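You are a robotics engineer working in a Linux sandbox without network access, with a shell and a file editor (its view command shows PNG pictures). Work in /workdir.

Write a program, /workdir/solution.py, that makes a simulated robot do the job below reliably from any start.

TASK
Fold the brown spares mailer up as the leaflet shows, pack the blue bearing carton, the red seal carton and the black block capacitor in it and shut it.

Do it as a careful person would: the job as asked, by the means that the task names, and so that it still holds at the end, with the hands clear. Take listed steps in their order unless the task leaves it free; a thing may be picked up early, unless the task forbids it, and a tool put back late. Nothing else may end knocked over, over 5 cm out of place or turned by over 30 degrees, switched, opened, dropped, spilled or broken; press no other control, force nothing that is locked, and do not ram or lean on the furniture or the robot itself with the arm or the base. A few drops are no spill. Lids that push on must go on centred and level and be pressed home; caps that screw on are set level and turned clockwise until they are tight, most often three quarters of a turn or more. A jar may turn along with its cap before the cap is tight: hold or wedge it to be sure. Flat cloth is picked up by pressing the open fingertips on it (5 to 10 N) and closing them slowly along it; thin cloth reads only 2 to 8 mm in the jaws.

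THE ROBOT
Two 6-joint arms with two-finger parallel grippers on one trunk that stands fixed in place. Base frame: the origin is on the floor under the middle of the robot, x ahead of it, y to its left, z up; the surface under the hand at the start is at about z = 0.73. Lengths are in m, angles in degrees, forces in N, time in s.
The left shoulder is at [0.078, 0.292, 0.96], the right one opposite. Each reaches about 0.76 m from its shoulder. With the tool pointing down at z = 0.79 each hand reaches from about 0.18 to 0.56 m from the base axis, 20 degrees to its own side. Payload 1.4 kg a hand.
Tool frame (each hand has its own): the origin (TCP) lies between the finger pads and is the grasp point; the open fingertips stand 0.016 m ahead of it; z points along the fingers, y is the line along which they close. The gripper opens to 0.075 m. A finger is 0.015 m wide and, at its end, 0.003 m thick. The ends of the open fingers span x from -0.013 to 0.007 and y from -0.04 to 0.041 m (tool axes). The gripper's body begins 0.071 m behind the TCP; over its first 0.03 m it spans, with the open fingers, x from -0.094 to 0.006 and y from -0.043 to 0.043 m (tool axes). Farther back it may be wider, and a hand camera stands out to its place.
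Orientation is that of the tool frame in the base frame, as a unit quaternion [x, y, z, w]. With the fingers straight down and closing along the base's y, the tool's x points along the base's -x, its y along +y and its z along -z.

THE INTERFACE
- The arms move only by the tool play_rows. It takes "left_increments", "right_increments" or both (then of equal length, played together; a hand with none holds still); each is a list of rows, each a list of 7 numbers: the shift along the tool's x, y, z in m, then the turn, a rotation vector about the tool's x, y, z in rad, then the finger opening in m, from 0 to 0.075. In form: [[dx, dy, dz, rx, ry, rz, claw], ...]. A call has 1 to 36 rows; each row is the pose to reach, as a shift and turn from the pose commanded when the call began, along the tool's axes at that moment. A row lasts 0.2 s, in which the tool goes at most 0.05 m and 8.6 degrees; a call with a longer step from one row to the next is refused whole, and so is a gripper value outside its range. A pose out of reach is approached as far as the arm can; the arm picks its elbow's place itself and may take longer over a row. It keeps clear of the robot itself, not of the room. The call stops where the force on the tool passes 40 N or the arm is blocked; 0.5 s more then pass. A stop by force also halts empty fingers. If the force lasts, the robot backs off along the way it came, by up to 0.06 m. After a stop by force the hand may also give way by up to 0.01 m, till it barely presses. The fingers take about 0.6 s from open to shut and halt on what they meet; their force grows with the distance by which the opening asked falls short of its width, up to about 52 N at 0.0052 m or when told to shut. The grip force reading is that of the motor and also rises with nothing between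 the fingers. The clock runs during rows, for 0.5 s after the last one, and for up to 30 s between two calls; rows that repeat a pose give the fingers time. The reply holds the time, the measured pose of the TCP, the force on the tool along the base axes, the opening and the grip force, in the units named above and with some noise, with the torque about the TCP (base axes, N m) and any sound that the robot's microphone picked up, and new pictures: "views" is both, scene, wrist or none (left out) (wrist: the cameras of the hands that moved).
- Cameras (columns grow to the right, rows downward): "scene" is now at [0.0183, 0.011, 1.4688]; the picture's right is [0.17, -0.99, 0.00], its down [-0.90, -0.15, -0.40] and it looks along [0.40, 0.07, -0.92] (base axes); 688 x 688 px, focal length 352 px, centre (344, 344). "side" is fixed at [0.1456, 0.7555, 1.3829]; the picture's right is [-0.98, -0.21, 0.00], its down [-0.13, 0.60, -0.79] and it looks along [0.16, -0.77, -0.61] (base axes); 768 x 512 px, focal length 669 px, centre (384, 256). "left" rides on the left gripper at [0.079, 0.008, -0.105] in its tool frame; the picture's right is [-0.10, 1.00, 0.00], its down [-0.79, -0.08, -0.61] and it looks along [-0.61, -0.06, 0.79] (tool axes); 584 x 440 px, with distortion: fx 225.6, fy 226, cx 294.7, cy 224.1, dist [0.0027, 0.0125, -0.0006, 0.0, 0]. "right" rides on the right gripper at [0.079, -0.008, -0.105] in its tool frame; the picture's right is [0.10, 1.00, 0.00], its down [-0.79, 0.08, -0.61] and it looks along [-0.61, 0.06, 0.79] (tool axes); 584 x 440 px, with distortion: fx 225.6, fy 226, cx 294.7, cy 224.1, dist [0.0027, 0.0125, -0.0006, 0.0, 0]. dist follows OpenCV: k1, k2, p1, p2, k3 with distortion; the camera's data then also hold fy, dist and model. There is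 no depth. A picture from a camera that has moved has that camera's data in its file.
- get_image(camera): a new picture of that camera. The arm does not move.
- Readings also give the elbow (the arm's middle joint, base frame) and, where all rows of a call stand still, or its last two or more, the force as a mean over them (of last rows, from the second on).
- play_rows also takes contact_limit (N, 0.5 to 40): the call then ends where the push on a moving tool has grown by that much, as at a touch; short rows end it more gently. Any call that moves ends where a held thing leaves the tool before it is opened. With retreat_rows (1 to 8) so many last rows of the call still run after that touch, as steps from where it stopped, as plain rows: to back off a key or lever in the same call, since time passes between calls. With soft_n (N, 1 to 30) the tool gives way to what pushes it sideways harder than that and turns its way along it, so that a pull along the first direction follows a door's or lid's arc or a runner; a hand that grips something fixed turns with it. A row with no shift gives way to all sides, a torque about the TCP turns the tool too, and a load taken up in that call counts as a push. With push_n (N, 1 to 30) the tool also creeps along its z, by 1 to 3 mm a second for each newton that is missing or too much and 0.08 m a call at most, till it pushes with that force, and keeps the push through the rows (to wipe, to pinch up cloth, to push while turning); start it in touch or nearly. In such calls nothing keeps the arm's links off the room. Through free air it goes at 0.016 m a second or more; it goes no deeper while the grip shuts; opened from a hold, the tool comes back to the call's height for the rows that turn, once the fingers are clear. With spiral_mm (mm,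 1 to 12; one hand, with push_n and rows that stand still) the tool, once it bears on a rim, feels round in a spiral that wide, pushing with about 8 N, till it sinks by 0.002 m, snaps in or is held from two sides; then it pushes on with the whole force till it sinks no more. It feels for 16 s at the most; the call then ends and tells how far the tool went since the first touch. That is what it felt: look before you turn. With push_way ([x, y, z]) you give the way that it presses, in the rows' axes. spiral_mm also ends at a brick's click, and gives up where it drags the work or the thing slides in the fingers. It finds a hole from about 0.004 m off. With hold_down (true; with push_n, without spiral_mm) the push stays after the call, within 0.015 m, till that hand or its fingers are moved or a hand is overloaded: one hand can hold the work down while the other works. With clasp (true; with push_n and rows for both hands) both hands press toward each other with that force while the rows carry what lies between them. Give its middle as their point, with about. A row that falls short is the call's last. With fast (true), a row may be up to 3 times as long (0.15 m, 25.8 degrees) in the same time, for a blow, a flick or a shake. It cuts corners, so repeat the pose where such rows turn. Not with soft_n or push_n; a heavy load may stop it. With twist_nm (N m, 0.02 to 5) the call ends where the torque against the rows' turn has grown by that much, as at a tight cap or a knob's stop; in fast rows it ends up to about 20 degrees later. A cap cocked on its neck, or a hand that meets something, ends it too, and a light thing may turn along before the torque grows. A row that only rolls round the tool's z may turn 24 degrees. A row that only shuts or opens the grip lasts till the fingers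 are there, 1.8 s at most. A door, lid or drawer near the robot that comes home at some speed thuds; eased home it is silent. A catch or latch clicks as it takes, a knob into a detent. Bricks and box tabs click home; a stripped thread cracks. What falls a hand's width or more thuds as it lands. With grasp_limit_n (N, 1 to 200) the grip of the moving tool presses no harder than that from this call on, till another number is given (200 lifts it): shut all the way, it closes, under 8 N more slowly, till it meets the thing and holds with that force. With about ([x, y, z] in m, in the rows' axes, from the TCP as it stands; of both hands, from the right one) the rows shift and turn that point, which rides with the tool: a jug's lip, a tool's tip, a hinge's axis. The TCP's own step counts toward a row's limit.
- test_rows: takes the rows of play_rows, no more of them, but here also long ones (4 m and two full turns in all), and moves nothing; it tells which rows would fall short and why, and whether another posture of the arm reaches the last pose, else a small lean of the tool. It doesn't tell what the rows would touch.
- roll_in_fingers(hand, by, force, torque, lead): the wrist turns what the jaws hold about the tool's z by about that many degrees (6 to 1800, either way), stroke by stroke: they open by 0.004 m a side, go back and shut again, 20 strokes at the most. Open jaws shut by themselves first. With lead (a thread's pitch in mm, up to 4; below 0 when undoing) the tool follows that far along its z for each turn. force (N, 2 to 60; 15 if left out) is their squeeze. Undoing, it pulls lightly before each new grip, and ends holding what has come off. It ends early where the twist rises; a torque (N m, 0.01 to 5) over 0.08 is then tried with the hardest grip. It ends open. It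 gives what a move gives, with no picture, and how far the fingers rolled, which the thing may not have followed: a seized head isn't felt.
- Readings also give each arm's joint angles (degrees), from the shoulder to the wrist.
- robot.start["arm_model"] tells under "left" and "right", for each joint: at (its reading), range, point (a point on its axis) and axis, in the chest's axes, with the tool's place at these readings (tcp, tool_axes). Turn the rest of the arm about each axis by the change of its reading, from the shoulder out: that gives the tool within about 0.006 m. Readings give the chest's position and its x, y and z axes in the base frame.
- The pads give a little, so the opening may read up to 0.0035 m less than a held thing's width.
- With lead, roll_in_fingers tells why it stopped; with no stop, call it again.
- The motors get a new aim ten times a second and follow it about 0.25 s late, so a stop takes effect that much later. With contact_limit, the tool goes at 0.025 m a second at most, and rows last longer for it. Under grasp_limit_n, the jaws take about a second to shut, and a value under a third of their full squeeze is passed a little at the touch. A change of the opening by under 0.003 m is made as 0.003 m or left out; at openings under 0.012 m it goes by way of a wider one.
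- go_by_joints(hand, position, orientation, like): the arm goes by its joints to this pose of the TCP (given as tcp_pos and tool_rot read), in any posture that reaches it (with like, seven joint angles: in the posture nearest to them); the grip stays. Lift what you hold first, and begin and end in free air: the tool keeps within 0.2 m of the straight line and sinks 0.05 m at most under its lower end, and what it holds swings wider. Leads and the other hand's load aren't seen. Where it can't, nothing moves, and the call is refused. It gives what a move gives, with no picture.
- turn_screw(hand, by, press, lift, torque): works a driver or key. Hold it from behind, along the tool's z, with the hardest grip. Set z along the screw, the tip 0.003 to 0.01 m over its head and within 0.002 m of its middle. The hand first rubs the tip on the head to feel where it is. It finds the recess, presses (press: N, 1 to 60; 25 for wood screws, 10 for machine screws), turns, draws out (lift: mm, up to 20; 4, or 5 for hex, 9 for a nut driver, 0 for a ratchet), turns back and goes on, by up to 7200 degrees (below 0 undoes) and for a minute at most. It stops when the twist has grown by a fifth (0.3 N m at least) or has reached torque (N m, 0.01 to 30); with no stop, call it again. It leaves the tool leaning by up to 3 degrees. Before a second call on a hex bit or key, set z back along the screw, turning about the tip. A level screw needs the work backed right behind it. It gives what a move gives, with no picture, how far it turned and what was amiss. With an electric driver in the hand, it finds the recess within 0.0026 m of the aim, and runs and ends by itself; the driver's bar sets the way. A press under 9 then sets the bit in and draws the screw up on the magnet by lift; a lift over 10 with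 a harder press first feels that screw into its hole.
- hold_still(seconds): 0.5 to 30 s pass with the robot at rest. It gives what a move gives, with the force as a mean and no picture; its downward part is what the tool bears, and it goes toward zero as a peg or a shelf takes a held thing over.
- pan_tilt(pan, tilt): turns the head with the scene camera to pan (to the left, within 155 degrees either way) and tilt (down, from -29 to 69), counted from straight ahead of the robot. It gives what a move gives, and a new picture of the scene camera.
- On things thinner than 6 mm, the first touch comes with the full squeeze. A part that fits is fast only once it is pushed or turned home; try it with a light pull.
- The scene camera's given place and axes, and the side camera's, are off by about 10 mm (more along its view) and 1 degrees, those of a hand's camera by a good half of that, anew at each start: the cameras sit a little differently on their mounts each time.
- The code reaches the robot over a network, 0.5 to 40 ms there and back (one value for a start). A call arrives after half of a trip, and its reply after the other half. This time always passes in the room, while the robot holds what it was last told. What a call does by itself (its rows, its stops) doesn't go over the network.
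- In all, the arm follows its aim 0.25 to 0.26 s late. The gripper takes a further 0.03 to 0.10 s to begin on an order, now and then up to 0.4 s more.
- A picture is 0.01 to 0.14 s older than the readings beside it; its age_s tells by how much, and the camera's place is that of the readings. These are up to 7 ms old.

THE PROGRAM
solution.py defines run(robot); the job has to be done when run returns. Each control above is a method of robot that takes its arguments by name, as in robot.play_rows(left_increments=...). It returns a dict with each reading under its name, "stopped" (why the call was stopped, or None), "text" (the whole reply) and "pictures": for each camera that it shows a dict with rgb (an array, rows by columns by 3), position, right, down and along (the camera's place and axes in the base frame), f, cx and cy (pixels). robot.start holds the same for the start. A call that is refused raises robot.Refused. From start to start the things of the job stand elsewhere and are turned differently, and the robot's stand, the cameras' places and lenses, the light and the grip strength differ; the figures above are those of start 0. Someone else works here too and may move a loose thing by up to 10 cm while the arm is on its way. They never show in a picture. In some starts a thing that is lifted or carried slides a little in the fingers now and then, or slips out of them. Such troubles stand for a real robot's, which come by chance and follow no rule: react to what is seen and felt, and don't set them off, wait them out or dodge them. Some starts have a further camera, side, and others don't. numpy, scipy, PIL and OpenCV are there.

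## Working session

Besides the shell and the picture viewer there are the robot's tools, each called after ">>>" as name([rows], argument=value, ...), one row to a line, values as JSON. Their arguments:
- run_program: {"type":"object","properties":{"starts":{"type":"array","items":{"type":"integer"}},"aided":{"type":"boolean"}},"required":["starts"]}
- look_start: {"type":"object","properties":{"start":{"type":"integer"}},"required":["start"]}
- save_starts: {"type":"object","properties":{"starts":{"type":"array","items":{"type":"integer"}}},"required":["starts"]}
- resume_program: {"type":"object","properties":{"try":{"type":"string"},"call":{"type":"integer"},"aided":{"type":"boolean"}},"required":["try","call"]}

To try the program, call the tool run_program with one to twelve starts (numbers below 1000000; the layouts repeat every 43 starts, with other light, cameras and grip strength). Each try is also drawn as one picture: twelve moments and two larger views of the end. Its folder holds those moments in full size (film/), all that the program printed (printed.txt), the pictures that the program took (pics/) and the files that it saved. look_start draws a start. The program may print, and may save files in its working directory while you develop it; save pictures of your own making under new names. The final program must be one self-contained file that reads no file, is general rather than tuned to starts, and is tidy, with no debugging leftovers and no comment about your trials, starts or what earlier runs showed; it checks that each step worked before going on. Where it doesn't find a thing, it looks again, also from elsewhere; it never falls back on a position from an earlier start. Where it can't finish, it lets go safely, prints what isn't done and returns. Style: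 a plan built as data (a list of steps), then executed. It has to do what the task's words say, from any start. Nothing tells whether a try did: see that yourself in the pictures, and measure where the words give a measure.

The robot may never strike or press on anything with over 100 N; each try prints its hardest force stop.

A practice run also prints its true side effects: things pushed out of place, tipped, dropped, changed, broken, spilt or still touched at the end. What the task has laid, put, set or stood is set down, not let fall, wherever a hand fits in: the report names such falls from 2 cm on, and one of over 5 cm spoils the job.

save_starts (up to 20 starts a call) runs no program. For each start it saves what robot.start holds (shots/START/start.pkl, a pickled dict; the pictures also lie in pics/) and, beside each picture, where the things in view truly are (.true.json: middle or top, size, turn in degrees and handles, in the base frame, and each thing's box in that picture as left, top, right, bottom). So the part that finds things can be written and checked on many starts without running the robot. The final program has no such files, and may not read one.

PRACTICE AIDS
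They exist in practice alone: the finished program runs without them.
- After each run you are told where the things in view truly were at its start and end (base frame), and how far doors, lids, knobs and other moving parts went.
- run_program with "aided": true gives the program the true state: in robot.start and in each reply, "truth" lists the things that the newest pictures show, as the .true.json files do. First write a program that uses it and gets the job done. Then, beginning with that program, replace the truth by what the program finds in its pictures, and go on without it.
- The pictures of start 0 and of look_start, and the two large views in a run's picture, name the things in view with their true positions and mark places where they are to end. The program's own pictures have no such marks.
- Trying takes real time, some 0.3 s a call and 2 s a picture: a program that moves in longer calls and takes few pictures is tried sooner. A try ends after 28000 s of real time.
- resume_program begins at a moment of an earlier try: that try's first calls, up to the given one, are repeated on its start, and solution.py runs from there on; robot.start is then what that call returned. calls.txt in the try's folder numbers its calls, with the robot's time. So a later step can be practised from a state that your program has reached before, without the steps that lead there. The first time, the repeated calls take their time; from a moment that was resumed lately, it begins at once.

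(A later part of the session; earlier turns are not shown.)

```bash
cd /workdir && sed -n '200,$p' dev/st.py
```

```text
        P=panel('lid',{'b':90,'lid':lid})
        return (s.T(HAND_OF[g],(P@[g*(82.2+d),114.5+u,f,1])[:3],rx(lid)@Rh(g,phi,0,90),(0,0,-F),(0,g*op*500,16)),op)
    def twist(s,top=80,end=-5):
        L=s.A['lid']+s.A['b']-90
        s.both(lambda g:[(s.wing_grip(g,0,L,back=90),.04),s.wing_grip(g,0,L)]); s.look('at wings'); s.both(lambda g:(None,0.),grasp_limit_n=200); s.look('wings held')
        s.both(lambda g:[s.wing_grip(g,top*u,L+(end-L)*u,F=2) for u in (.25,.5,.75,1)],hold=1); s.look('twisted')
        s.both(lambda g:[s.wing_grip(g,top*.58,end-5)]); s.both(lambda g:(None,.025)); s.both(lambda g:s.wing_grip(g,top*.58,end-5,back=60)); s.look('wings rest')
    def squeeze(s,top=55):
        L=s.A['lid']+s.A['b']-90
        s.both(lambda g:[s.vee(g,70,10,.04,L),s.vee(g,36,10,.04,L)]); s.look('behind wings')
        s.both(lambda g:[s.vee(g,d,f,op,L) for d,f,op in((20,24,.04),(0,26,.03),(-15,20,.024),(-26,13,.017),(-28,8,.012))],v=.05); s.look('pushed')
        s.both(lambda g:(None,0.)); print(s.b.r['left_opening'],s.b.r['right_opening']); s.look('squeezed')
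        s.both(lambda g:[s.vee(g,-28,3,0.,a,F=2) for a in np.linspace(L,top,5)[1:]],v=.06); s.look('lid forward')
        s.both(lambda g:[s.vee(g,-22,18,.03,top-12),s.vee(g,0,22,.04,top-15),s.vee(g,70,22,.04,top-15)],v=.06); s.look('wings free')
    def wing_grip(s,g,a,lid=0,d=30,u=62,phi=50,back=0,F=0):
        P=panel('w'+K[g],{'b':90,'lid':lid,'w'+K[g]:a}); Q=rx(max(0,-3-lid))@P[:3,:3]; z=Q@[-g*sind(phi),-cosd(phi),0]; x=Q@[g*cosd(phi),-sind(phi),0]
        return s.T(HAND_OF[g],(P@[g*(82.2+d),114.5+u,0,1])[:3]-back*z,frame(z,x),(0,0,-F))
    def twist(s,top=80,end=3):
        L=s.A['lid']+s.A['b']-90
        s.both(lambda g:[(s.wing_grip(g,0,L,back=90),.04),s.wing_grip(g,0,L)]); s.look('at wings'); s.both(lambda g:(None,0.),grasp_limit_n=200); s.look('wings held')
        s.both(lambda g:[s.wing_grip(g,top*u,L+(end-L)*u,F=2) for u in (.25,.5,.75,1)],hold=1); s.look('twisted')
        s.both(lambda g:[s.wing_grip(g,top*.58,0)]); s.both(lambda g:(None,.025)); s.both(lambda g:s.wing_grip(g,top*.58,0,back=60)); s.look('wings rest')
    def wing_push(s,g,a,lid,u=66,d=40,off=4,ori=(50,25,30)):
        A={'b':90,'lid':lid,'w'+K[g]:a}; return s.T(HAND_OF[g],spot('w'+K[g],A,(g*(82.2+d),114.5+u,-off)),Rh(g,*ori),effort('w'+K[g],A,(g*(82.2+d),180),43))
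    def wings_in(s,a=100,top=50):
        L=s.A['lid']+s.A['b']-90
        s.both(lambda g:[(s.wing_push(g,25,L,u=110,d=80,off=20),0),s.wing_push(g,30,L,off=14)]); s.look('behind')
        s.both(lambda g:[s.wing_push(g,q,L) for q in (55,78,a)],v=.06); s.look('pushed')
        for q in (15,30,top): s.both(lambda g:[s.wing_push(g,a,q,u=66-q*.08,d=40-q*.1)],v=.05); s.look(f'lid {q}')
        s.both(lambda g:[s.wing_push(g,90,top,off=40),s.park(HAND_OF[g])]); s.look('wings in')
    def tuck_pose(s,g,lid,tuck,op,tilt,r=42,x=10,lean=0,off=1.5,F=None):
        "front fingertip on the tuck's outer face"
        p=spot('tuck',{'b':90,'lid':lid,'tuck':tuck},(g*x,214+r,-off))
        return (s.T(HAND_OF[g],p,rx(tilt)@Rh(g,lean,0,90),F,(0,g*op*500+g*1,16)),op)
    def tuck_in(s,g):
        h=HAND_OF[g]; L=s.A['lid']+s.A['b']-90; t=s.A['tuck']
        s.go(h,[s.tuck_pose(g,L,t,.075,10,off=50),s.tuck_pose(g,L,t,.075,10,off=10)]); s.look('over tuck')
        for q,op,tl,r in((75,.07,5,40),(95,.06,-3,38),(110,.05,-10,36),(122,.042,-15,34)): s.go(h,s.tuck_pose(g,50,q,op,tl,r),v=.05); s.look(f'tuck {q}')
        for L,q,op,tl,r in((58,120,.042,-20,32),(66,116,.044,-20,30)): s.go(h,s.tuck_pose(g,L,q,op,tl,r),v=.05); s.look(f'lid {L}')
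        s.go(h,(s.tuck_pose(g,66,100,.06,-15,26,off=4))); s.go(h,pose(p=(0,0,.07))@s.b.cmd[h]); s.look('off')
    def press(s,g,F=12):
        h=HAND_OF[g]; P=lambda L,off=3,F=0:s.T(h,spot('lid',{'b':90,'lid':L},(0,196,-off)),Rh(g,0,0,90),(0,0,-F))
        s.go(h,[(P(60,30),0),P(66)]); s.go(h,[P(78,F=3),P(90,F=F)],v=.04,hold=2); s.look('pressed'); s.go(h,[P(90,50),s.park(h)]); s.look('shut')
    def vee(s,g,d,f,op,lid=0,u=44,phi=70,F=0):
        "front finger's pad d outward of the wing's hinge and f before the lid"
        P=panel('lid',{'b':90,'lid':lid})
        return (s.T(HAND_OF[g],(P@[g*(82.2+d),114.5+u,f,1])[:3],rx(max(lid,3))@Rh(g,phi,0,90),(0,0,-F),(0,g*op*500,16)),op)
    def squeeze(s,top=45):
        L=s.A['lid']+s.A['b']-90
        s.both(lambda g:[s.vee(g,70,10,.04,L,54),s.vee(g,36,10,.04,L,52)]); s.look('behind wings')
        s.both(lambda g:[s.vee(g,d,f,op,L,u) for d,f,op,u in((20,24,.04,50),(0,26,.03,46),(-13,20,.024,44),(-22,12,.016,44),(-24,7,.011,44))],v=.05); s.look('pushed')
        s.both(lambda g:(None,0.)); print(s.b.r['left_opening'],s.b.r['right_opening']); s.look('squeezed')
        s.both(lambda g:[s.vee(g,-24,3,0.,a,F=3) for a in np.linspace(L,top,5)[1:]],v=.06); s.look('lid forward')
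    def let_wing(s,g,L=45):
        s.go(HAND_OF[g],[s.vee(g,-18,16,.026,L),s.vee(g,0,18,.032,L,50),s.vee(g,60,18,.032,L,60)],v=.06); s.go(HAND_OF[g],s.park(HAND_OF[g])); s.look('wing free')
    def tuck_in(s,g,L=45):
        h=HAND_OF[g]
        s.go(h,[s.tuck_pose(g,L,0,.075,25,off=50),s.tuck_pose(g,L,0,.075,25,off=10)]); s.look('over tuck')
        for q,op,tl,r in((40,.075,18,42),(75,.07,5,40),(95,.06,-3,38),(108,.05,-8,36)): s.go(h,s.tuck_pose(g,L,q,op,tl,r),v=.06); s.look(f'tuck {q}')
        s.let_wing(-g,L)
        for L,q,op,tl,r in((48,124,.04,-15,34),(58,122,.04,-20,32),(66,118,.042,-20,30)): s.go(h,s.tuck_pose(g,L,q,op,tl,r),v=.05); s.look(f'lid {L}')
        P=lambda L,tl,F:(s.T(h,spot('lid',{'b':90,'lid':L},(g*10,176,-2)),rx(tl)@Rh(g,0,0,90),(0,0,-F),(0,-g*38.5,16)),.075)
        s.go(h,[P(67,-12,1),P(78,-5,4),P(88,0,7)],v=.04); s.look('down'); s.go(h,pose(p=(0,0,.05))@s.b.cmd[h]); s.look('off')
    def press(s,g,F=14):
        h=HAND_OF[g]; P=lambda L,off=1.5,F=0:s.T(h,spot('lid',{'b':90,'lid':L},(0,200,-off)),Rh(g,0,0,90),(0,0,-F))
        s.go(h,[(P(75,25),0),P(80)]); s.go(h,P(90,F=F),v=.04,hold=2); s.look('pressed'); s.go(h,[P(90,50),s.park(h)]); s.look('shut')
    def wall_pose(s,g,up=0,F=0): return s.T(HAND_OF[g],(g*90,-8,38+up),rx(25)@Rh(g,0),(0,0,-F))
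    def take_wall(s,g):
        h=HAND_OF[g]; s.go(h,[(s.wall_pose(g,60),.036),s.wall_pose(g)]); s.go(h,(None,0.),grasp_limit_n=200)
    def leave_wall(s,g):
        h=HAND_OF[g]; s.go(h,(None,.03)); s.go(h,[s.b.cmd[h]@pose(p=(0,0,-.1)),s.park(h)])
    def turn(s,g,yaw,x=.385,y=0):
        h=HAND_OF[g]; B=pose(rz(yaw),(x,y,.73)); T=s.b.meas(h); U=pose(p=(0,0,.003)); s.go(h,[U@T,U@B@inv(s.B)@T,B@inv(s.B)@T],v=.1); s.leave_wall(g); s.look('turned')
    def pack(s,g,name,x):
        h=HAND_OF[g]; T,t=s.pick(h,name)
        if t:
            c=(T@[*TIP,1])[:3]; o=np.array([.06,-.3*g,c[2]]); D=pose(p=unit(c-o)*(.42-np.linalg.norm(c-o)))@T
            s.go(h,[pose(p=(0,0,.012))@T,pose(p=(0,0,.012))@D,D]); s.go(h,(None,.075)); s.go(h,[pose(p=(0,0,.06))@D,s.park(h)]); s.look(); T,t=s.pick(h,name)
        R=Rh(g,0,0,90); w=s.b.r[h+'_opening']
        s.go(h,[pose(p=(0,0,.1))@T,s.T(h,(g*170,-20,100),R),s.T(h,(x,-12,100),R),s.T(h,(x,-2,70),R)]); s.go(h,s.T(h,(x,-2,6),R),v=.06); s.look('in')
        s.go(h,(None,w+.008)); s.go(h,[s.T(h,(x,-2,70),R),s.T(h,(x,-15,100),R),s.T(h,(g*170,-30,110),R),s.park(h)]); s.look('out')
        it=s.b.truth.get(name); print(it and ((inv(s.B)@[*it['centre'],1])[:3]*1e3).round(), it and (it['yaw'],it['tilt']))
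    def squeeze(s,top=45):
        L=s.A['lid']+s.A['b']-90
        s.both(lambda g:[s.vee(g,70,10,.04,L,54),s.vee(g,36,10,.04,L,52)]); s.look('behind wings')
        s.both(lambda g:[s.vee(g,d,f,op,L,u) for d,f,op,u in((20,24,.04,50),(0,26,.034,46),(-14,20,.028,44),(-27,14,.021,44))],v=.05); s.look('pushed')
        s.both(lambda g:[s.vee(g,-26,4,.006,L),s.vee(g,-25,3,0.,L)],v=.03,hold=2); print(s.b.r['left_opening'],s.b.r['right_opening']); s.look('squeezed')
        s.both(lambda g:[s.vee(g,-24,3,0.,a,F=4) for a in np.linspace(L,top,5)[1:]],v=.06); s.look('lid forward')
    def vgrip(s,g,lid,tuck,tilt,r=38,op=None,x=10,off=1.5,ff=0):
        A={'b':90,'lid':lid,'tuck':tuck}; p=spot('tuck',A,(g*x,214+r,-off)); P=panel('lid',A); n=P[:3,2]; q=spot('lid',A,(0,200,-1.5)); e=rx(tilt)@[0,1,0]
        op=op or ((q-p)@n)/(e@n)/1e3
        return (s.T(HAND_OF[g],p,rx(tilt)@Rh(g,0,0,90),ff*effort('tuck',A,(0,214+r)),(0,g*op*500,16)),op)
    def tuck_in(s,g,L=45):
        h=HAND_OF[g]
        s.go(h,[s.vgrip(g,L,0,25,42,.075,off=50),s.vgrip(g,L,0,25,42,.075,off=10)]); s.look('over tuck')
        s.go(h,[s.vgrip(g,L,q,tl,40,.075,ff=1) for q,tl in((20,22),(45,15),(70,8),(88,3))],v=.06); s.look('tuck 88')
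        s.go(h,s.vgrip(g,L,100,-2,38),v=.04); s.look('vee')
        s.let_wing(-g,L)
        for L,q,tl in((46,126,-12),(56,124,-17),(66,120,-17)): s.go(h,s.vgrip(g,L,q,tl,37),v=.05); s.look(f'lid {L}')
        P=lambda L,tl,F:(s.T(h,spot('lid',{'b':90,'lid':L},(g*10,176,-2)),rx(tl)@Rh(g,0,0,90),(0,0,-F),(0,-g*38.5,16)),.075)
        s.go(h,[P(67,-12,1),P(78,-5,4),P(88,0,7)],v=.04); s.look('down'); s.go(h,pose(p=(0,0,.05))@s.b.cmd[h]); s.look('off')
    def take_wall(s,g):
        h=HAND_OF[g]; s.go(h,[(s.T(h,(g*130,-70,140),rx(25)@Rh(g,0)),.036),s.wall_pose(g)@pose(p=(0,0,-.055)),s.wall_pose(g)]); s.go(h,(None,0.),grasp_limit_n=200)
    def leave_wall(s,g):
        h=HAND_OF[g]; s.go(h,(None,.03)); s.go(h,[s.b.cmd[h]@pose(p=(0,0,-.11)),s.park(h)])
    def turn(s,g,yaw,x=.385,y=0):
        h=HAND_OF[g]; B=pose(rz(yaw),(x,y,.73)); T=s.b.meas(h); U=pose(p=(0,0,.003)); s.go(h,[U@T,U@B@inv(s.B)@T,B@inv(s.B)@T],v=.1); s.leave_wall(g); s.look('turned')
    def see(s,tag=None): B=s.B; s.look(tag); s.B=B
    def squeeze(s,top=45):
        L=s.A['lid']+s.A['b']-90
        s.both(lambda g:[s.vee(g,70,10,.04,L,54),s.vee(g,36,10,.04,L,52)]); s.see('behind wings')
        s.both(lambda g:[s.vee(g,d,f,op,L,u) for d,f,op,u in((20,24,.04,50),(0,26,.034,46),(-14,20,.028,44),(-27,14,.021,44))],v=.05); s.see('pushed')
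        s.both(lambda g:[s.vee(g,-26,4,.006,L),s.vee(g,-25,3,0.,L)],v=.03,hold=2); print(s.b.r['left_opening'],s.b.r['right_opening']); s.see('squeezed')
        s.B=pose(rz(-90),(.385,0,.73)); s.both(lambda g:[s.vee(g,-24,3,0.,a,F=4) for a in np.linspace(L,top,5)[1:]],v=.06); s.see('lid forward')
    def let_wing(s,g,L=45):
        s.go(HAND_OF[g],[s.vee(g,-18,16,.026,L),s.vee(g,0,18,.032,L,50),s.vee(g,60,18,.032,L,60)],v=.06); s.go(HAND_OF[g],s.park(HAND_OF[g])); s.see('wing free')
    def tuck_in(s,g,L=45):
        h=HAND_OF[g]; o=HAND_OF[-g]; H=s.b.cmd[o]
        s.go(h,[s.vgrip(g,L,0,25,42,.075,off=50),s.vgrip(g,L,0,25,42,.075,off=10)]); s.see('over tuck')
        S=((20,22,.075),(45,15,.075),(70,8,.075),(90,2,.075),(105,-4,.068),(118,-10,.058))
        s.b.move(**{h:[s.vgrip(g,L,q,tl,40,op,ff=1) for q,tl,op in S],o:[load(o,H,s.B[:3,:3]@(effort('tuck',{'b':90,'lid':L,'tuck':q},(0,254))*[0,-.7,0]),TIPM) for q,*_ in S]},v=.06); s.see('tuck 118')
        s.b.move(**{h:s.vgrip(g,L,124,-12,39),o:H},v=.04); s.see('vee')
        s.let_wing(-g,L)
        for L,q,tl in((56,124,-17),(66,120,-17)): s.go(h,s.vgrip(g,L,q,tl,37),v=.05); s.see(f'lid {L}')
        P=lambda L,tl,F:(s.T(h,spot('lid',{'b':90,'lid':L},(g*10,176,-2)),rx(tl)@Rh(g,0,0,90),(0,0,-F),(0,-g*38.5,16)),.075)
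        s.go(h,[P(67,-12,1),P(78,-5,4),P(88,0,7)],v=.04); s.see('down'); s.go(h,pose(p=(0,0,.05))@s.b.cmd[h]); s.look('off')
    def on_tuck(s,g,lid,tuck,tilt,r=40,off=4,rest=0):
        A={'b':90,'lid':lid,'tuck':tuck}
        return s.T(HAND_OF[g],spot('tuck',A,(g*18,214+r,-off)),rx(tilt)@Rh(g,38,0,90),effort('tuck',A,(0,214+r),rest))
    def on_lid(s,g,lid,u=65,off=6,F=(0,0,0),x=22,lean=40):
        return s.T(HAND_OF[g],spot('lid',{'b':90,'lid':lid},(g*x,114.5+u,-off)),Rh(g,lean,0,90),F)
    def tuck_in(s,g,L=45):
        h=HAND_OF[g]; o=HAND_OF[-g]; H=s.b.cmd[o]
        s.go(h,[(s.on_tuck(g,L,0,10,off=60),0),s.on_tuck(g,L,0,10,off=12)]); s.see('over tuck')
        def stroke(S,rest=0): s.b.move(**{h:[s.on_tuck(g,L,q,tl,rest=rest) for q,tl in S],o:[load(o,H,s.B[:3,:3]@(effort('tuck',{'b':90,'lid':L,'tuck':q},(0,254),rest)*[0,-.7,0]),TIPM) for q,*_ in S]},v=.06)
        stroke(((20,10),(45,10),(70,12),(90,15),(110,20),(128,22))); s.see('tuck deep')
        stroke(((105,20),(82,15)),66); s.see('tuck back')
        s.go(o,[s.vee(-g,-18,16,.026,L),s.vee(-g,0,18,.032,L,50),s.vee(-g,60,18,.032,L,60)],v=.06); s.see('wing free')
        s.go(o,[(s.T(o,(-g*150,10,160),Rh(-g,50,0,90)),0),s.on_lid(-g,L,off=50),s.on_lid(-g,L)]); s.see('on lid')
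        for L,q,r in((46,102,40),(48,120,38),(57,120,35),(66,116,30)):
            s.b.move(**{h:s.on_tuck(g,L,q,22,r,rest=66),o:s.on_lid(-g,L,F=(0,-2.5,-2))},v=.05); s.see(f'lid {L} {q}')
        s.b.move(**{h:[s.T(h,(g*18,-62,90),rx(22)@Rh(g,38,0,90)),s.T(h,(g*100,-80,150),rx(22)@Rh(g,38,0,90)),s.park(h)],o:s.on_lid(-g,L+2,F=(0,0,-3))}); s.see('tuck free')
        s.go(o,[s.on_lid(-g,78,F=(0,0,-5)),s.on_lid(-g,88,F=(0,0,-8))],v=.04); s.see('down'); s.go(o,pose(p=(0,0,.04))@s.b.cmd[o]); s.look('off')
    def let_wings(s,L=45):
        s.both(lambda g:[s.vee(g,-22,18,.024,L),s.vee(g,-8,24,.031,L-4,48),s.vee(g,10,24,.036,L-8,52),s.vee(g,60,20,.036,L-8,60)],v=.06); s.both(lambda g:s.park(HAND_OF[g])); s.look('wings free')
    def on_tuck(s,g,lid,tuck,tilt,r=40,off=4,rest=0,ff=1):
        A={'b':90,'lid':lid,'tuck':tuck}; N=effort('tuck',A,(0,214+r),rest)
        return s.T(HAND_OF[g],spot('tuck',A,(0,214+r,-off)),rx(tilt)@Rh(g,25,0,90),ff*N)
    def stop_pose(s,g,F=0,y=60,z=45): return s.T(HAND_OF[g],(0,y,z),rx(-3)@Rh(g,18,0,90),(0,-F,0))
    def tuck_steps(s,g,S,rest=0,**kw):
        s.b.move(**{HAND_OF[g]:[s.on_tuck(g,L,q,tl,r,rest=rest) for L,q,tl,r in S],HAND_OF[-g]:[s.stop_pose(-g,max(0,.8*effort('tuck',{'b':90,'lid':L,'tuck':q},(0,214+r),rest)[1])) for L,q,tl,r in S]},v=.06,**kw)
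    def tuck_fold(s,g):
        h=HAND_OF[g]; o=HAND_OF[-g]; L=s.A['lid']+s.A['b']-90
        s.b.move(**{h:[(s.T(h,(g*60,-10,260),Rh(g,25,0,90)),0),s.on_tuck(g,L,0,5,44,off=14)],o:(s.T(o,(-g*150,90,130),Rh(-g,25,0,90)),0)}); s.see('over tuck')
        s.go(h,[s.on_tuck(g,a,0,8,44,ff=0) for a in np.linspace(L,72,4)[1:]],v=.1); s.see('lid low')
        s.go(o,[s.stop_pose(-g,0,80,90),s.stop_pose(-g,0,72),s.stop_pose(-g)]); s.see('stop')
        s.tuck_steps(g,((82,12,10,44),(80,35,12,44),(76,60,15,43),(72,85,20,42))); s.see('tuck down')
        s.go(h,[s.on_tuck(g,55,60,15,44,off=12,ff=0),s.on_tuck(g,42,45,10,34,off=25,ff=0)]); s.look('tuck rest')
    def tuck_in(s,g):
        h=HAND_OF[g]; o=HAND_OF[-g]; L=s.A['lid']+s.A['b']-90; t=s.A['tuck']
        s.b.move(**{h:s.on_tuck(g,L,t,10,34,off=8,ff=0),o:s.stop_pose(-g)})
        s.tuck_steps(g,((L+6,t+15,10,34),(48,85,14,34),(46,105,18,34),(45,126,22,34)),t); s.see('tuck pushed')
        s.tuck_steps(g,((55,124,22,33),(65,120,22,32)),t); s.see('tuck low')
        s.b.move(**{h:[s.T(h,(0,-56,80),rx(22)@Rh(g,25,0,90)),s.T(h,(0,-75,90),rx(22)@Rh(g,25,0,90)),s.T(h,(0,-70,150),Rh(g,15,0,90))],o:[s.stop_pose(-g),s.stop_pose(-g,0,75),s.stop_pose(-g,0,80,130),s.park(o)]}); s.look('tuck free')
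    def press(s,g,F=14):
        h=HAND_OF[g]; P=lambda L,off=1.5,F=0:s.T(h,spot('lid',{'b':90,'lid':L},(0,198,-off)),Rh(g,0,0,90),(0,0,-F))
        s.go(h,[(P(60,25),0),P(64)]); s.go(h,[P(78,F=3),P(90,F=F)],v=.04,hold=2); s.look('pressed'); s.go(h,[P(90,50),s.park(h)]); s.look('shut')
    def on_tuck(s,g,lid,tuck,tilt,r=40,off=4,rest=0,ff=1):
        A={'b':90,'lid':lid,'tuck':tuck}; N=effort('tuck',A,(0,214+r),rest)
        return s.T(HAND_OF[g],spot('tuck',A,(0,214+r,-off)),rx(tilt)@Rh(g,36,0,90),ff*N)
    def stop_pose(s,g,F=0,y=60,z=50,x=3): return s.T(HAND_OF[g],(g*x,y,z),rx(-4)@Rh(g,35,0,90),(0,-F,0))
    def tuck_grip(s,g,lid,tuck,back=0,F=0,lean=35):
        A={'b':90,'lid':lid,'tuck':tuck}; R=rx(lid+tuck)@Rh(g,lean,0,90)
        return s.T(HAND_OF[g],spot('tuck',A,(g*42,242,0))-back*R[:,2],R,F if F else None)
    def tuck_twist(s,g,top=100,lid=-15):
        h=HAND_OF[g]; s.go(h,[(s.tuck_grip(g,0,0,70),.05),s.tuck_grip(g,0,0)]); s.go(h,(None,0.),grasp_limit_n=200); s.see('tuck held')
        s.go(h,[s.tuck_grip(g,lid*u,top*u,F=(0,1.6*u,0)) for u in (.2,.4,.6,.8,1)],hold=1); s.see('tuck twisted')
        s.go(h,[s.tuck_grip(g,lid*.5,top*.8),s.tuck_grip(g,2,top*.55)]); s.go(h,(None,.03)); s.go(h,[s.tuck_grip(g,2,top*.55,60),s.park(h)]); s.see('tuck rest')
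    def wing_grip(s,g,a,lid=0,d=30,u=56,phi=58,back=0,F=0):
        P=panel('w'+K[g],{'b':90,'lid':lid,'w'+K[g]:a}); Q=rx(max(0,-lid))@P[:3,:3]; z=Q@[-g*sind(phi),-cosd(phi),0]; x=Q@[g*cosd(phi),-sind(phi),0]
        return s.T(HAND_OF[g],(P@[g*(82.2+d),114.5+u,0,1])[:3]-back*z,frame(z,x),(0,0,-F))
    def tuck_in(s,g):
        h=HAND_OF[g]; o=HAND_OF[-g]; L=s.A['lid']+s.A['b']-90; t=s.A['tuck']
        s.b.move(**{h:[(s.T(h,(g*60,-60,230),rx(14)@Rh(g,36,0,90)),0),s.on_tuck(g,L,t,14,34,off=16,ff=0)],o:(s.stop_pose(-g,0,75,110,130),0)}); s.see('over tuck')
        s.go(h,[s.on_tuck(g,(L+50)/2,t+4,14,34,rest=t),s.on_tuck(g,52,t+10,14,34,rest=t)],v=.08); s.see('lid low')
        s.go(o,[s.stop_pose(-g,0,74,55,30),s.stop_pose(-g)]); s.see('stop')
        s.tuck_steps(g,((50,85,16,34),(47,105,19,34),(45,126,22,34)),t); s.see('tuck pushed')
        s.tuck_steps(g,((55,124,22,33),(65,120,22,32)),t); s.see('tuck low'); R=rx(22)@Rh(g,36,0,90)
        s.b.move(**{h:[s.T(h,(0,-56,80),R),s.T(h,(0,-75,90),R),s.T(h,(g*40,-75,140),R)],o:[s.stop_pose(-g),s.stop_pose(-g,0,72),s.stop_pose(-g,0,75,110,130),s.park(o)]}); s.look('tuck free')
    def wall_pose(s,g,up=0,F=0): return s.T(HAND_OF[g],(g*90,-20,40+up),rx(40)@Rh(g,0),(0,0,-F))
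    def take_wall(s,g):
        h=HAND_OF[g]; s.go(h,[(s.T(h,(g*130,-80,130),rx(40)@Rh(g,0)),.036),s.wall_pose(g)@pose(p=(0,0,-.06)),s.wall_pose(g)]); s.go(h,(None,0.),grasp_limit_n=200)
    def tuck_twist(s,g,top=92,lid=-19):
        h=HAND_OF[g]; s.go(h,[(s.tuck_grip(g,0,0,70),.05),s.tuck_grip(g,0,0)]); s.go(h,(None,0.),grasp_limit_n=200); s.see('tuck held')
        s.go(h,[s.tuck_grip(g,lid*u,top*u,F=(0,1.6*u,0)) for u in (.2,.4,.6,.8,1)],hold=1); s.see('tuck twisted')
        s.go(h,[s.tuck_grip(g,lid*.6,top*.65),s.tuck_grip(g,6,top*.52)]); s.go(h,(None,.03)); s.go(h,[s.tuck_grip(g,2,top*.55,60),s.park(h)]); s.see('tuck rest')
    def turn(s,g,yaw,x=.385,y=0,keep=False):
        h=HAND_OF[g]; B=pose(rz(yaw),(x,y,.73)); T=s.b.meas(h); U=pose(p=(0,0,.003)); s.go(h,[U@T,U@B@inv(s.B)@T,B@inv(s.B)@T],v=.1)
        if not keep: s.leave_wall(g)
        s.look('turned')
    def take_wall(s,g):
        h=HAND_OF[g]; s.go(h,[(s.T(h,(g*140,-20,125),rx(40)@Rh(g,0)),.036),s.wall_pose(g,45),s.wall_pose(g)]); s.go(h,(None,0.),grasp_limit_n=200)
    def leave_wall(s,g):
        h=HAND_OF[g]; s.go(h,(None,.03)); s.go(h,[s.wall_pose(g,45),s.T(h,(g*140,-20,125),rx(40)@Rh(g,0)),s.park(h)])
    def pack(s,g,name,x):
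        h=HAND_OF[g]; T,t=s.pick(h,name)
        if t:
            c=(T@[*TIP,1])[:3]; o=np.array([.06,-.3*g,c[2]]); D=pose(p=unit(c-o)*(.42-np.linalg.norm(c-o)))@T
            s.go(h,[pose(p=(0,0,.012))@T,pose(p=(0,0,.012))@D,D]); s.go(h,(None,.075)); s.go(h,[pose(p=(0,0,.06))@D,s.park(h)]); s.look(); T,t=s.pick(h,name)
        R=Rh(g,0,0,90); w=s.b.r[h+'_opening']; way=[s.park(h),s.T(h,(g*160,-45,130),R),s.T(h,(x,-18,100),R),s.T(h,(x,-2,70),R)]
        s.go(h,[pose(p=(0,0,.05))@T]+way); s.go(h,s.T(h,(x,-2,6),R),v=.06); s.see('in')
        s.go(h,(None,w+.008)); s.go(h,way[::-1]); s.look('out')
        it=s.b.truth.get(name); print(it and ((inv(s.B)@[*it['centre'],1])[:3]*1e3).round(), it and (it['yaw'],it.get('tilt')))
    def clamp(s,g,lid=0,u=40,deep=28):
        h=HAND_OF[g]; s.go(h,[s.vee(g,90,20,.04,lid,u+20),s.vee(g,-deep,20,.04,lid,u)]); s.go(h,(None,0.),grasp_limit_n=200); s.go(h,s.vee(g,-deep,1.5,0.,lid,u,F=4)); s.see('clamped')
    def unclamp(s,g,lid=0,u=40):
        h=HAND_OF[g]; s.go(h,(None,.03)); s.go(h,s.vee(g,75,15,.03,lid,u+15))
    def fold_wing(s,g,L=0):
        h=HAND_OF[g]
        s.go(h,[s.vee(g,75,-22,.04,L,56),s.vee(g,36,-18,.04,L,54)]); s.see('behind wing')
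        s.go(h,[s.vee(g,d,f,op,L,u) for d,f,op,u in((32,6,.04,52),(20,22,.04,50),(0,26,.034,46),(-14,20,.028,44),(-27,14,.021,44))],v=.06); s.see('pushed')
        s.go(h,[s.vee(g,-26,4,.006,L),s.vee(g,-25,3,0.,L,F=3)],v=.03,hold=2); print(s.b.r[h+'_opening']); s.see('squeezed')
    def tilt_lid(s,top=50):
        s.both(lambda g:[s.vee(g,-24,3,0.,a,F=4) for a in np.linspace(0,top,5)[1:]],v=.06); s.see('lid forward')
    def vee(s,g,d,f,op,lid=0,u=44,phi=70,F=0):
        "front finger's pad d outward of the wing's hinge and f before the lid"
        P=panel('lid',{'b':90,'lid':lid}); F=(0,0,-F) if np.isscalar(F) else F
        return (s.T(HAND_OF[g],(P@[g*(82.2+d),114.5+u,f,1])[:3],rx(max(lid,3))@Rh(g,phi,0,90),F,(0,g*op*500,16)),op)
    def fold_wing(s,g,L=0,phi=76):
        h=HAND_OF[g]; k='w'+K[g]
        def Q(q,r,op,u): return s.vee(g,r*cosd(q)+2*sind(q),r*sind(q)-3*cosd(q)*(1+cosd(q))*.5-1.5*cosd(q),op,L,u,phi,effort(k,{'b':90,'lid':L,k:q},(g*(82.2+r),170)))
        s.go(h,[s.vee(g,80,-24,.05,L,56,phi),s.vee(g,42,-20,.05,L,56,phi)]); s.see('behind wing')
        s.go(h,[Q(*a) for a in((10,42,.052,56),(30,42,.052,56),(50,42,.052,56),(70,41,.052,55),(90,40,.05,54))],v=.06); s.see('90')
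        s.go(h,[Q(*a) for a in((110,38,.043,52),(130,36,.034,50),(150,34,.022,48))],v=.06); s.see('150')
        s.go(h,[s.vee(g,-32,4,.006,L,48,phi),s.vee(g,-31,3,0.,L,48,phi,F=3)],v=.03,hold=2); print(s.b.r[h+'_opening']); s.see('squeezed')
    def tilt_lid(s,top=50):
        s.both(lambda g:[s.vee(g,-31,3,0.,a,48,76,F=4) for a in np.linspace(0,top,5)[1:]],v=.06); s.see('lid forward')
    def let_wings(s,L=45):
        s.both(lambda g:[s.vee(g,-29,20,.026,L,48,76),s.vee(g,-12,28,.035,L-4,50,76),s.vee(g,10,28,.04,L-8,54,76),s.vee(g,60,22,.04,L-8,60,76)],v=.06); s.both(lambda g:s.park(HAND_OF[g])); s.look('wings free')
    def clamp(s,g,lid=0,u=26,deep=20,phi=72):
        h=HAND_OF[g]; s.go(h,[s.vee(g,90,20,.04,lid,u+30,phi),s.vee(g,-deep,20,.04,lid,u,phi)]); s.go(h,(None,0.),grasp_limit_n=200); s.go(h,s.vee(g,-deep,1.5,0.,lid,u,phi,F=4)); s.see('clamped')
    def fold_tuck(s,g,L=0,phi=76,wait=0):
        h=HAND_OF[g]
        def Q(q,r,op,d=-34,k=1):
            off=1.5+7*sind(q)+7*max(0,cosd(q)); return s.vee(g,d,r*sind(q)-off*cosd(q),op,L,99.5+r*cosd(q)+off*sind(q),phi,k*effort('tuck',{'b':90,'lid':L,'tuck':q},(0,214+r)))
        s.go(h,[s.vee(g,80,-24,.055,L,140,phi),s.vee(g,-34,-24,.055,L,140,phi)]); s.see('behind tuck')
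        s.go(h,[Q(*a) for a in((10,41,.055),(30,41,.055),(50,41,.055),(70,41,.055),(90,41,.055))],v=.06); s.see('90')
        s.go(h,[Q(*a) for a in((110,40,.05),(130,39,.042),(150,38,.028))],v=.06); s.see('150')
        s.go(h,[s.vee(g,-34,6,.009,L,62,phi),s.vee(g,-34,5,0.,L,62,phi)],v=.03,hold=2); print(s.b.r[h+'_opening']); s.see('squeezed')
        if wait: s.b.call('hold_still',seconds=wait)
        s.go(h,[Q(150,38,.03,k=0),Q(125,40,.048,k=0),Q(100,44,.06,k=0),Q(85,48,.06,k=0),Q(85,48,.06,70,0)],v=.08); s.see('tuck rest')
    def fold_wing(s,g,L=0,phi=75):
        h=HAND_OF[g]; k='w'+K[g]
        def Q(q,r,op,u): return s.vee(g,r*cosd(q)+2*sind(q),r*sind(q)-3*cosd(q)*(1+cosd(q))*.5-1.5*cosd(q),op,L,u,phi,effort(k,{'b':90,'lid':L,k:q},(g*(82.2+r),170)))
        s.go(h,[s.vee(g,75,-24,.05,L,56,64),s.vee(g,42,-20,.05,L,56,phi)]); s.see('behind wing')
        s.go(h,[Q(*a) for a in((10,42,.052,56),(30,42,.052,56),(50,42,.052,56),(70,41,.052,55),(90,40,.05,53))],v=.06); s.see('90')
        s.go(h,[Q(*a) for a in((110,38,.043,50),(130,35,.034,47),(150,32,.022,45))],v=.06); s.see('150')
        s.go(h,[s.vee(g,-29,5,.008,L,45,phi),s.vee(g,-28,4,0.,L,45,phi,F=3)],v=.03,hold=2); print(s.b.r[h+'_opening']); s.see('squeezed')
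    def tilt_lid(s,top=40):
        s.both(lambda g:[s.vee(g,-28,4,0.,a,45,76,F=4) for a in np.linspace(0,top,5)[1:]],v=.06); s.see('lid forward')
    def let_wings(s,L=40):
        s.both(lambda g:[s.vee(g,-28,4,0.,L*.5,45,76),s.vee(g,-26,20,.026,L*.5,45,76),s.vee(g,-10,30,.04,L*.5,48,76),s.vee(g,12,30,.045,L*.5,52,76),s.vee(g,60,26,.045,L*.5,60,66)],v=.06); s.both(lambda g:s.park(HAND_OF[g])); s.look('wings free')
    def ridge(s,g,L,q,tilt,w=.044,up=0,F=0,x=15):
        c=spot('lid',{'b':90,'lid':L},(g*x,214,0)); bis=rx(L+q/2-90)@[0,0,1.]; d=(w*500-1.5/cosd((180-q)/2))/np.tan(np.radians((180-q)/2))
        return (s.T(HAND_OF[g],c-(d-up)*bis,rx(tilt)@Rh(g,10,0,90),(0,0,-F)),w)
    def shut(s,g,F=16):
        h=HAND_OF[g]; L=s.A['lid']+s.A['b']-90; q=s.A['tuck']
        s.go(h,[(s.T(h,(g*130,-20,215),Rh(g,10,0,90)),.044),s.ridge(g,L,q,0,up=55),s.ridge(g,L,q,-3,up=12)]); s.see('over ridge')
        for a,q,t,f in((35,108,0,2),(50,113,13,2),(58,115,22,3),(66,115,28,3)): s.go(h,s.ridge(g,a,q,t,F=f),v=.05); s.see(f'lid {a}')
        P=lambda L,u,tl,op,F:(s.T(h,spot('lid',{'b':90,'lid':L},(g*15,114.5+u,-1.5)),rx(tl)@Rh(g,10,0,90),(0,0,-F),(0,-g*(op*500+1.5),16)),op)
        s.go(h,[P(70,66,12,.052,3),P(75,66,2,.07,4)],v=.05); s.see('front finger clear')
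        s.go(h,[P(82,68,0,.075,4),P(90,72,0,.075,6)],v=.04); s.see('down')
        s.go(h,P(90,72,0,.075,F),v=.02,hold=3); s.see('pressed')
        s.go(h,[P(90,72,0,.075,0),(pose(p=(0,0,.06))@P(90,72,0,.075,0)[0],.075),s.park(h)]); s.look('off')
    def shut(s,g,F=16,L=None):
        h=HAND_OF[g]; L=s.A['lid']+s.A['b']-90 if L is None else L; q=s.A['tuck']; W=lambda q:.08*sind((180-q)/2)
        s.go(h,[(s.T(h,(g*130,-20,215),Rh(g,10,0,90)),.06),s.ridge(g,L,q,-10,W(q),up=55),s.ridge(g,L,q,-12,W(q),up=12)]); s.see('over ridge')
        for a,q,t,f in((35,q+4,-5,2),(45,100,5,2),(50,113,13,2),(58,115,22,3),(66,115,28,3)): s.go(h,s.ridge(g,a,q,t,W(q),F=f),v=.05); s.see(f'lid {a}')
        P=lambda L,u,tl,op,F:(s.T(h,spot('lid',{'b':90,'lid':L},(g*15,114.5+u,-1.5)),rx(tl)@Rh(g,10,0,90),(0,0,-F),(0,-g*(op*500+1.5),16)),op)
        s.go(h,[P(70,66,12,.052,3),P(75,66,2,.07,4)],v=.05); s.see('front finger clear')
        s.go(h,[P(82,68,0,.075,4),P(90,72,0,.075,6)],v=.04); s.see('down')
        s.go(h,P(90,72,0,.075,F),v=.02,hold=3); s.see('pressed')
        s.go(h,[P(90,72,0,.075,0),(pose(p=(0,0,.06))@P(90,72,0,.075,0)[0],.075),s.park(h)]); s.look('off')
```

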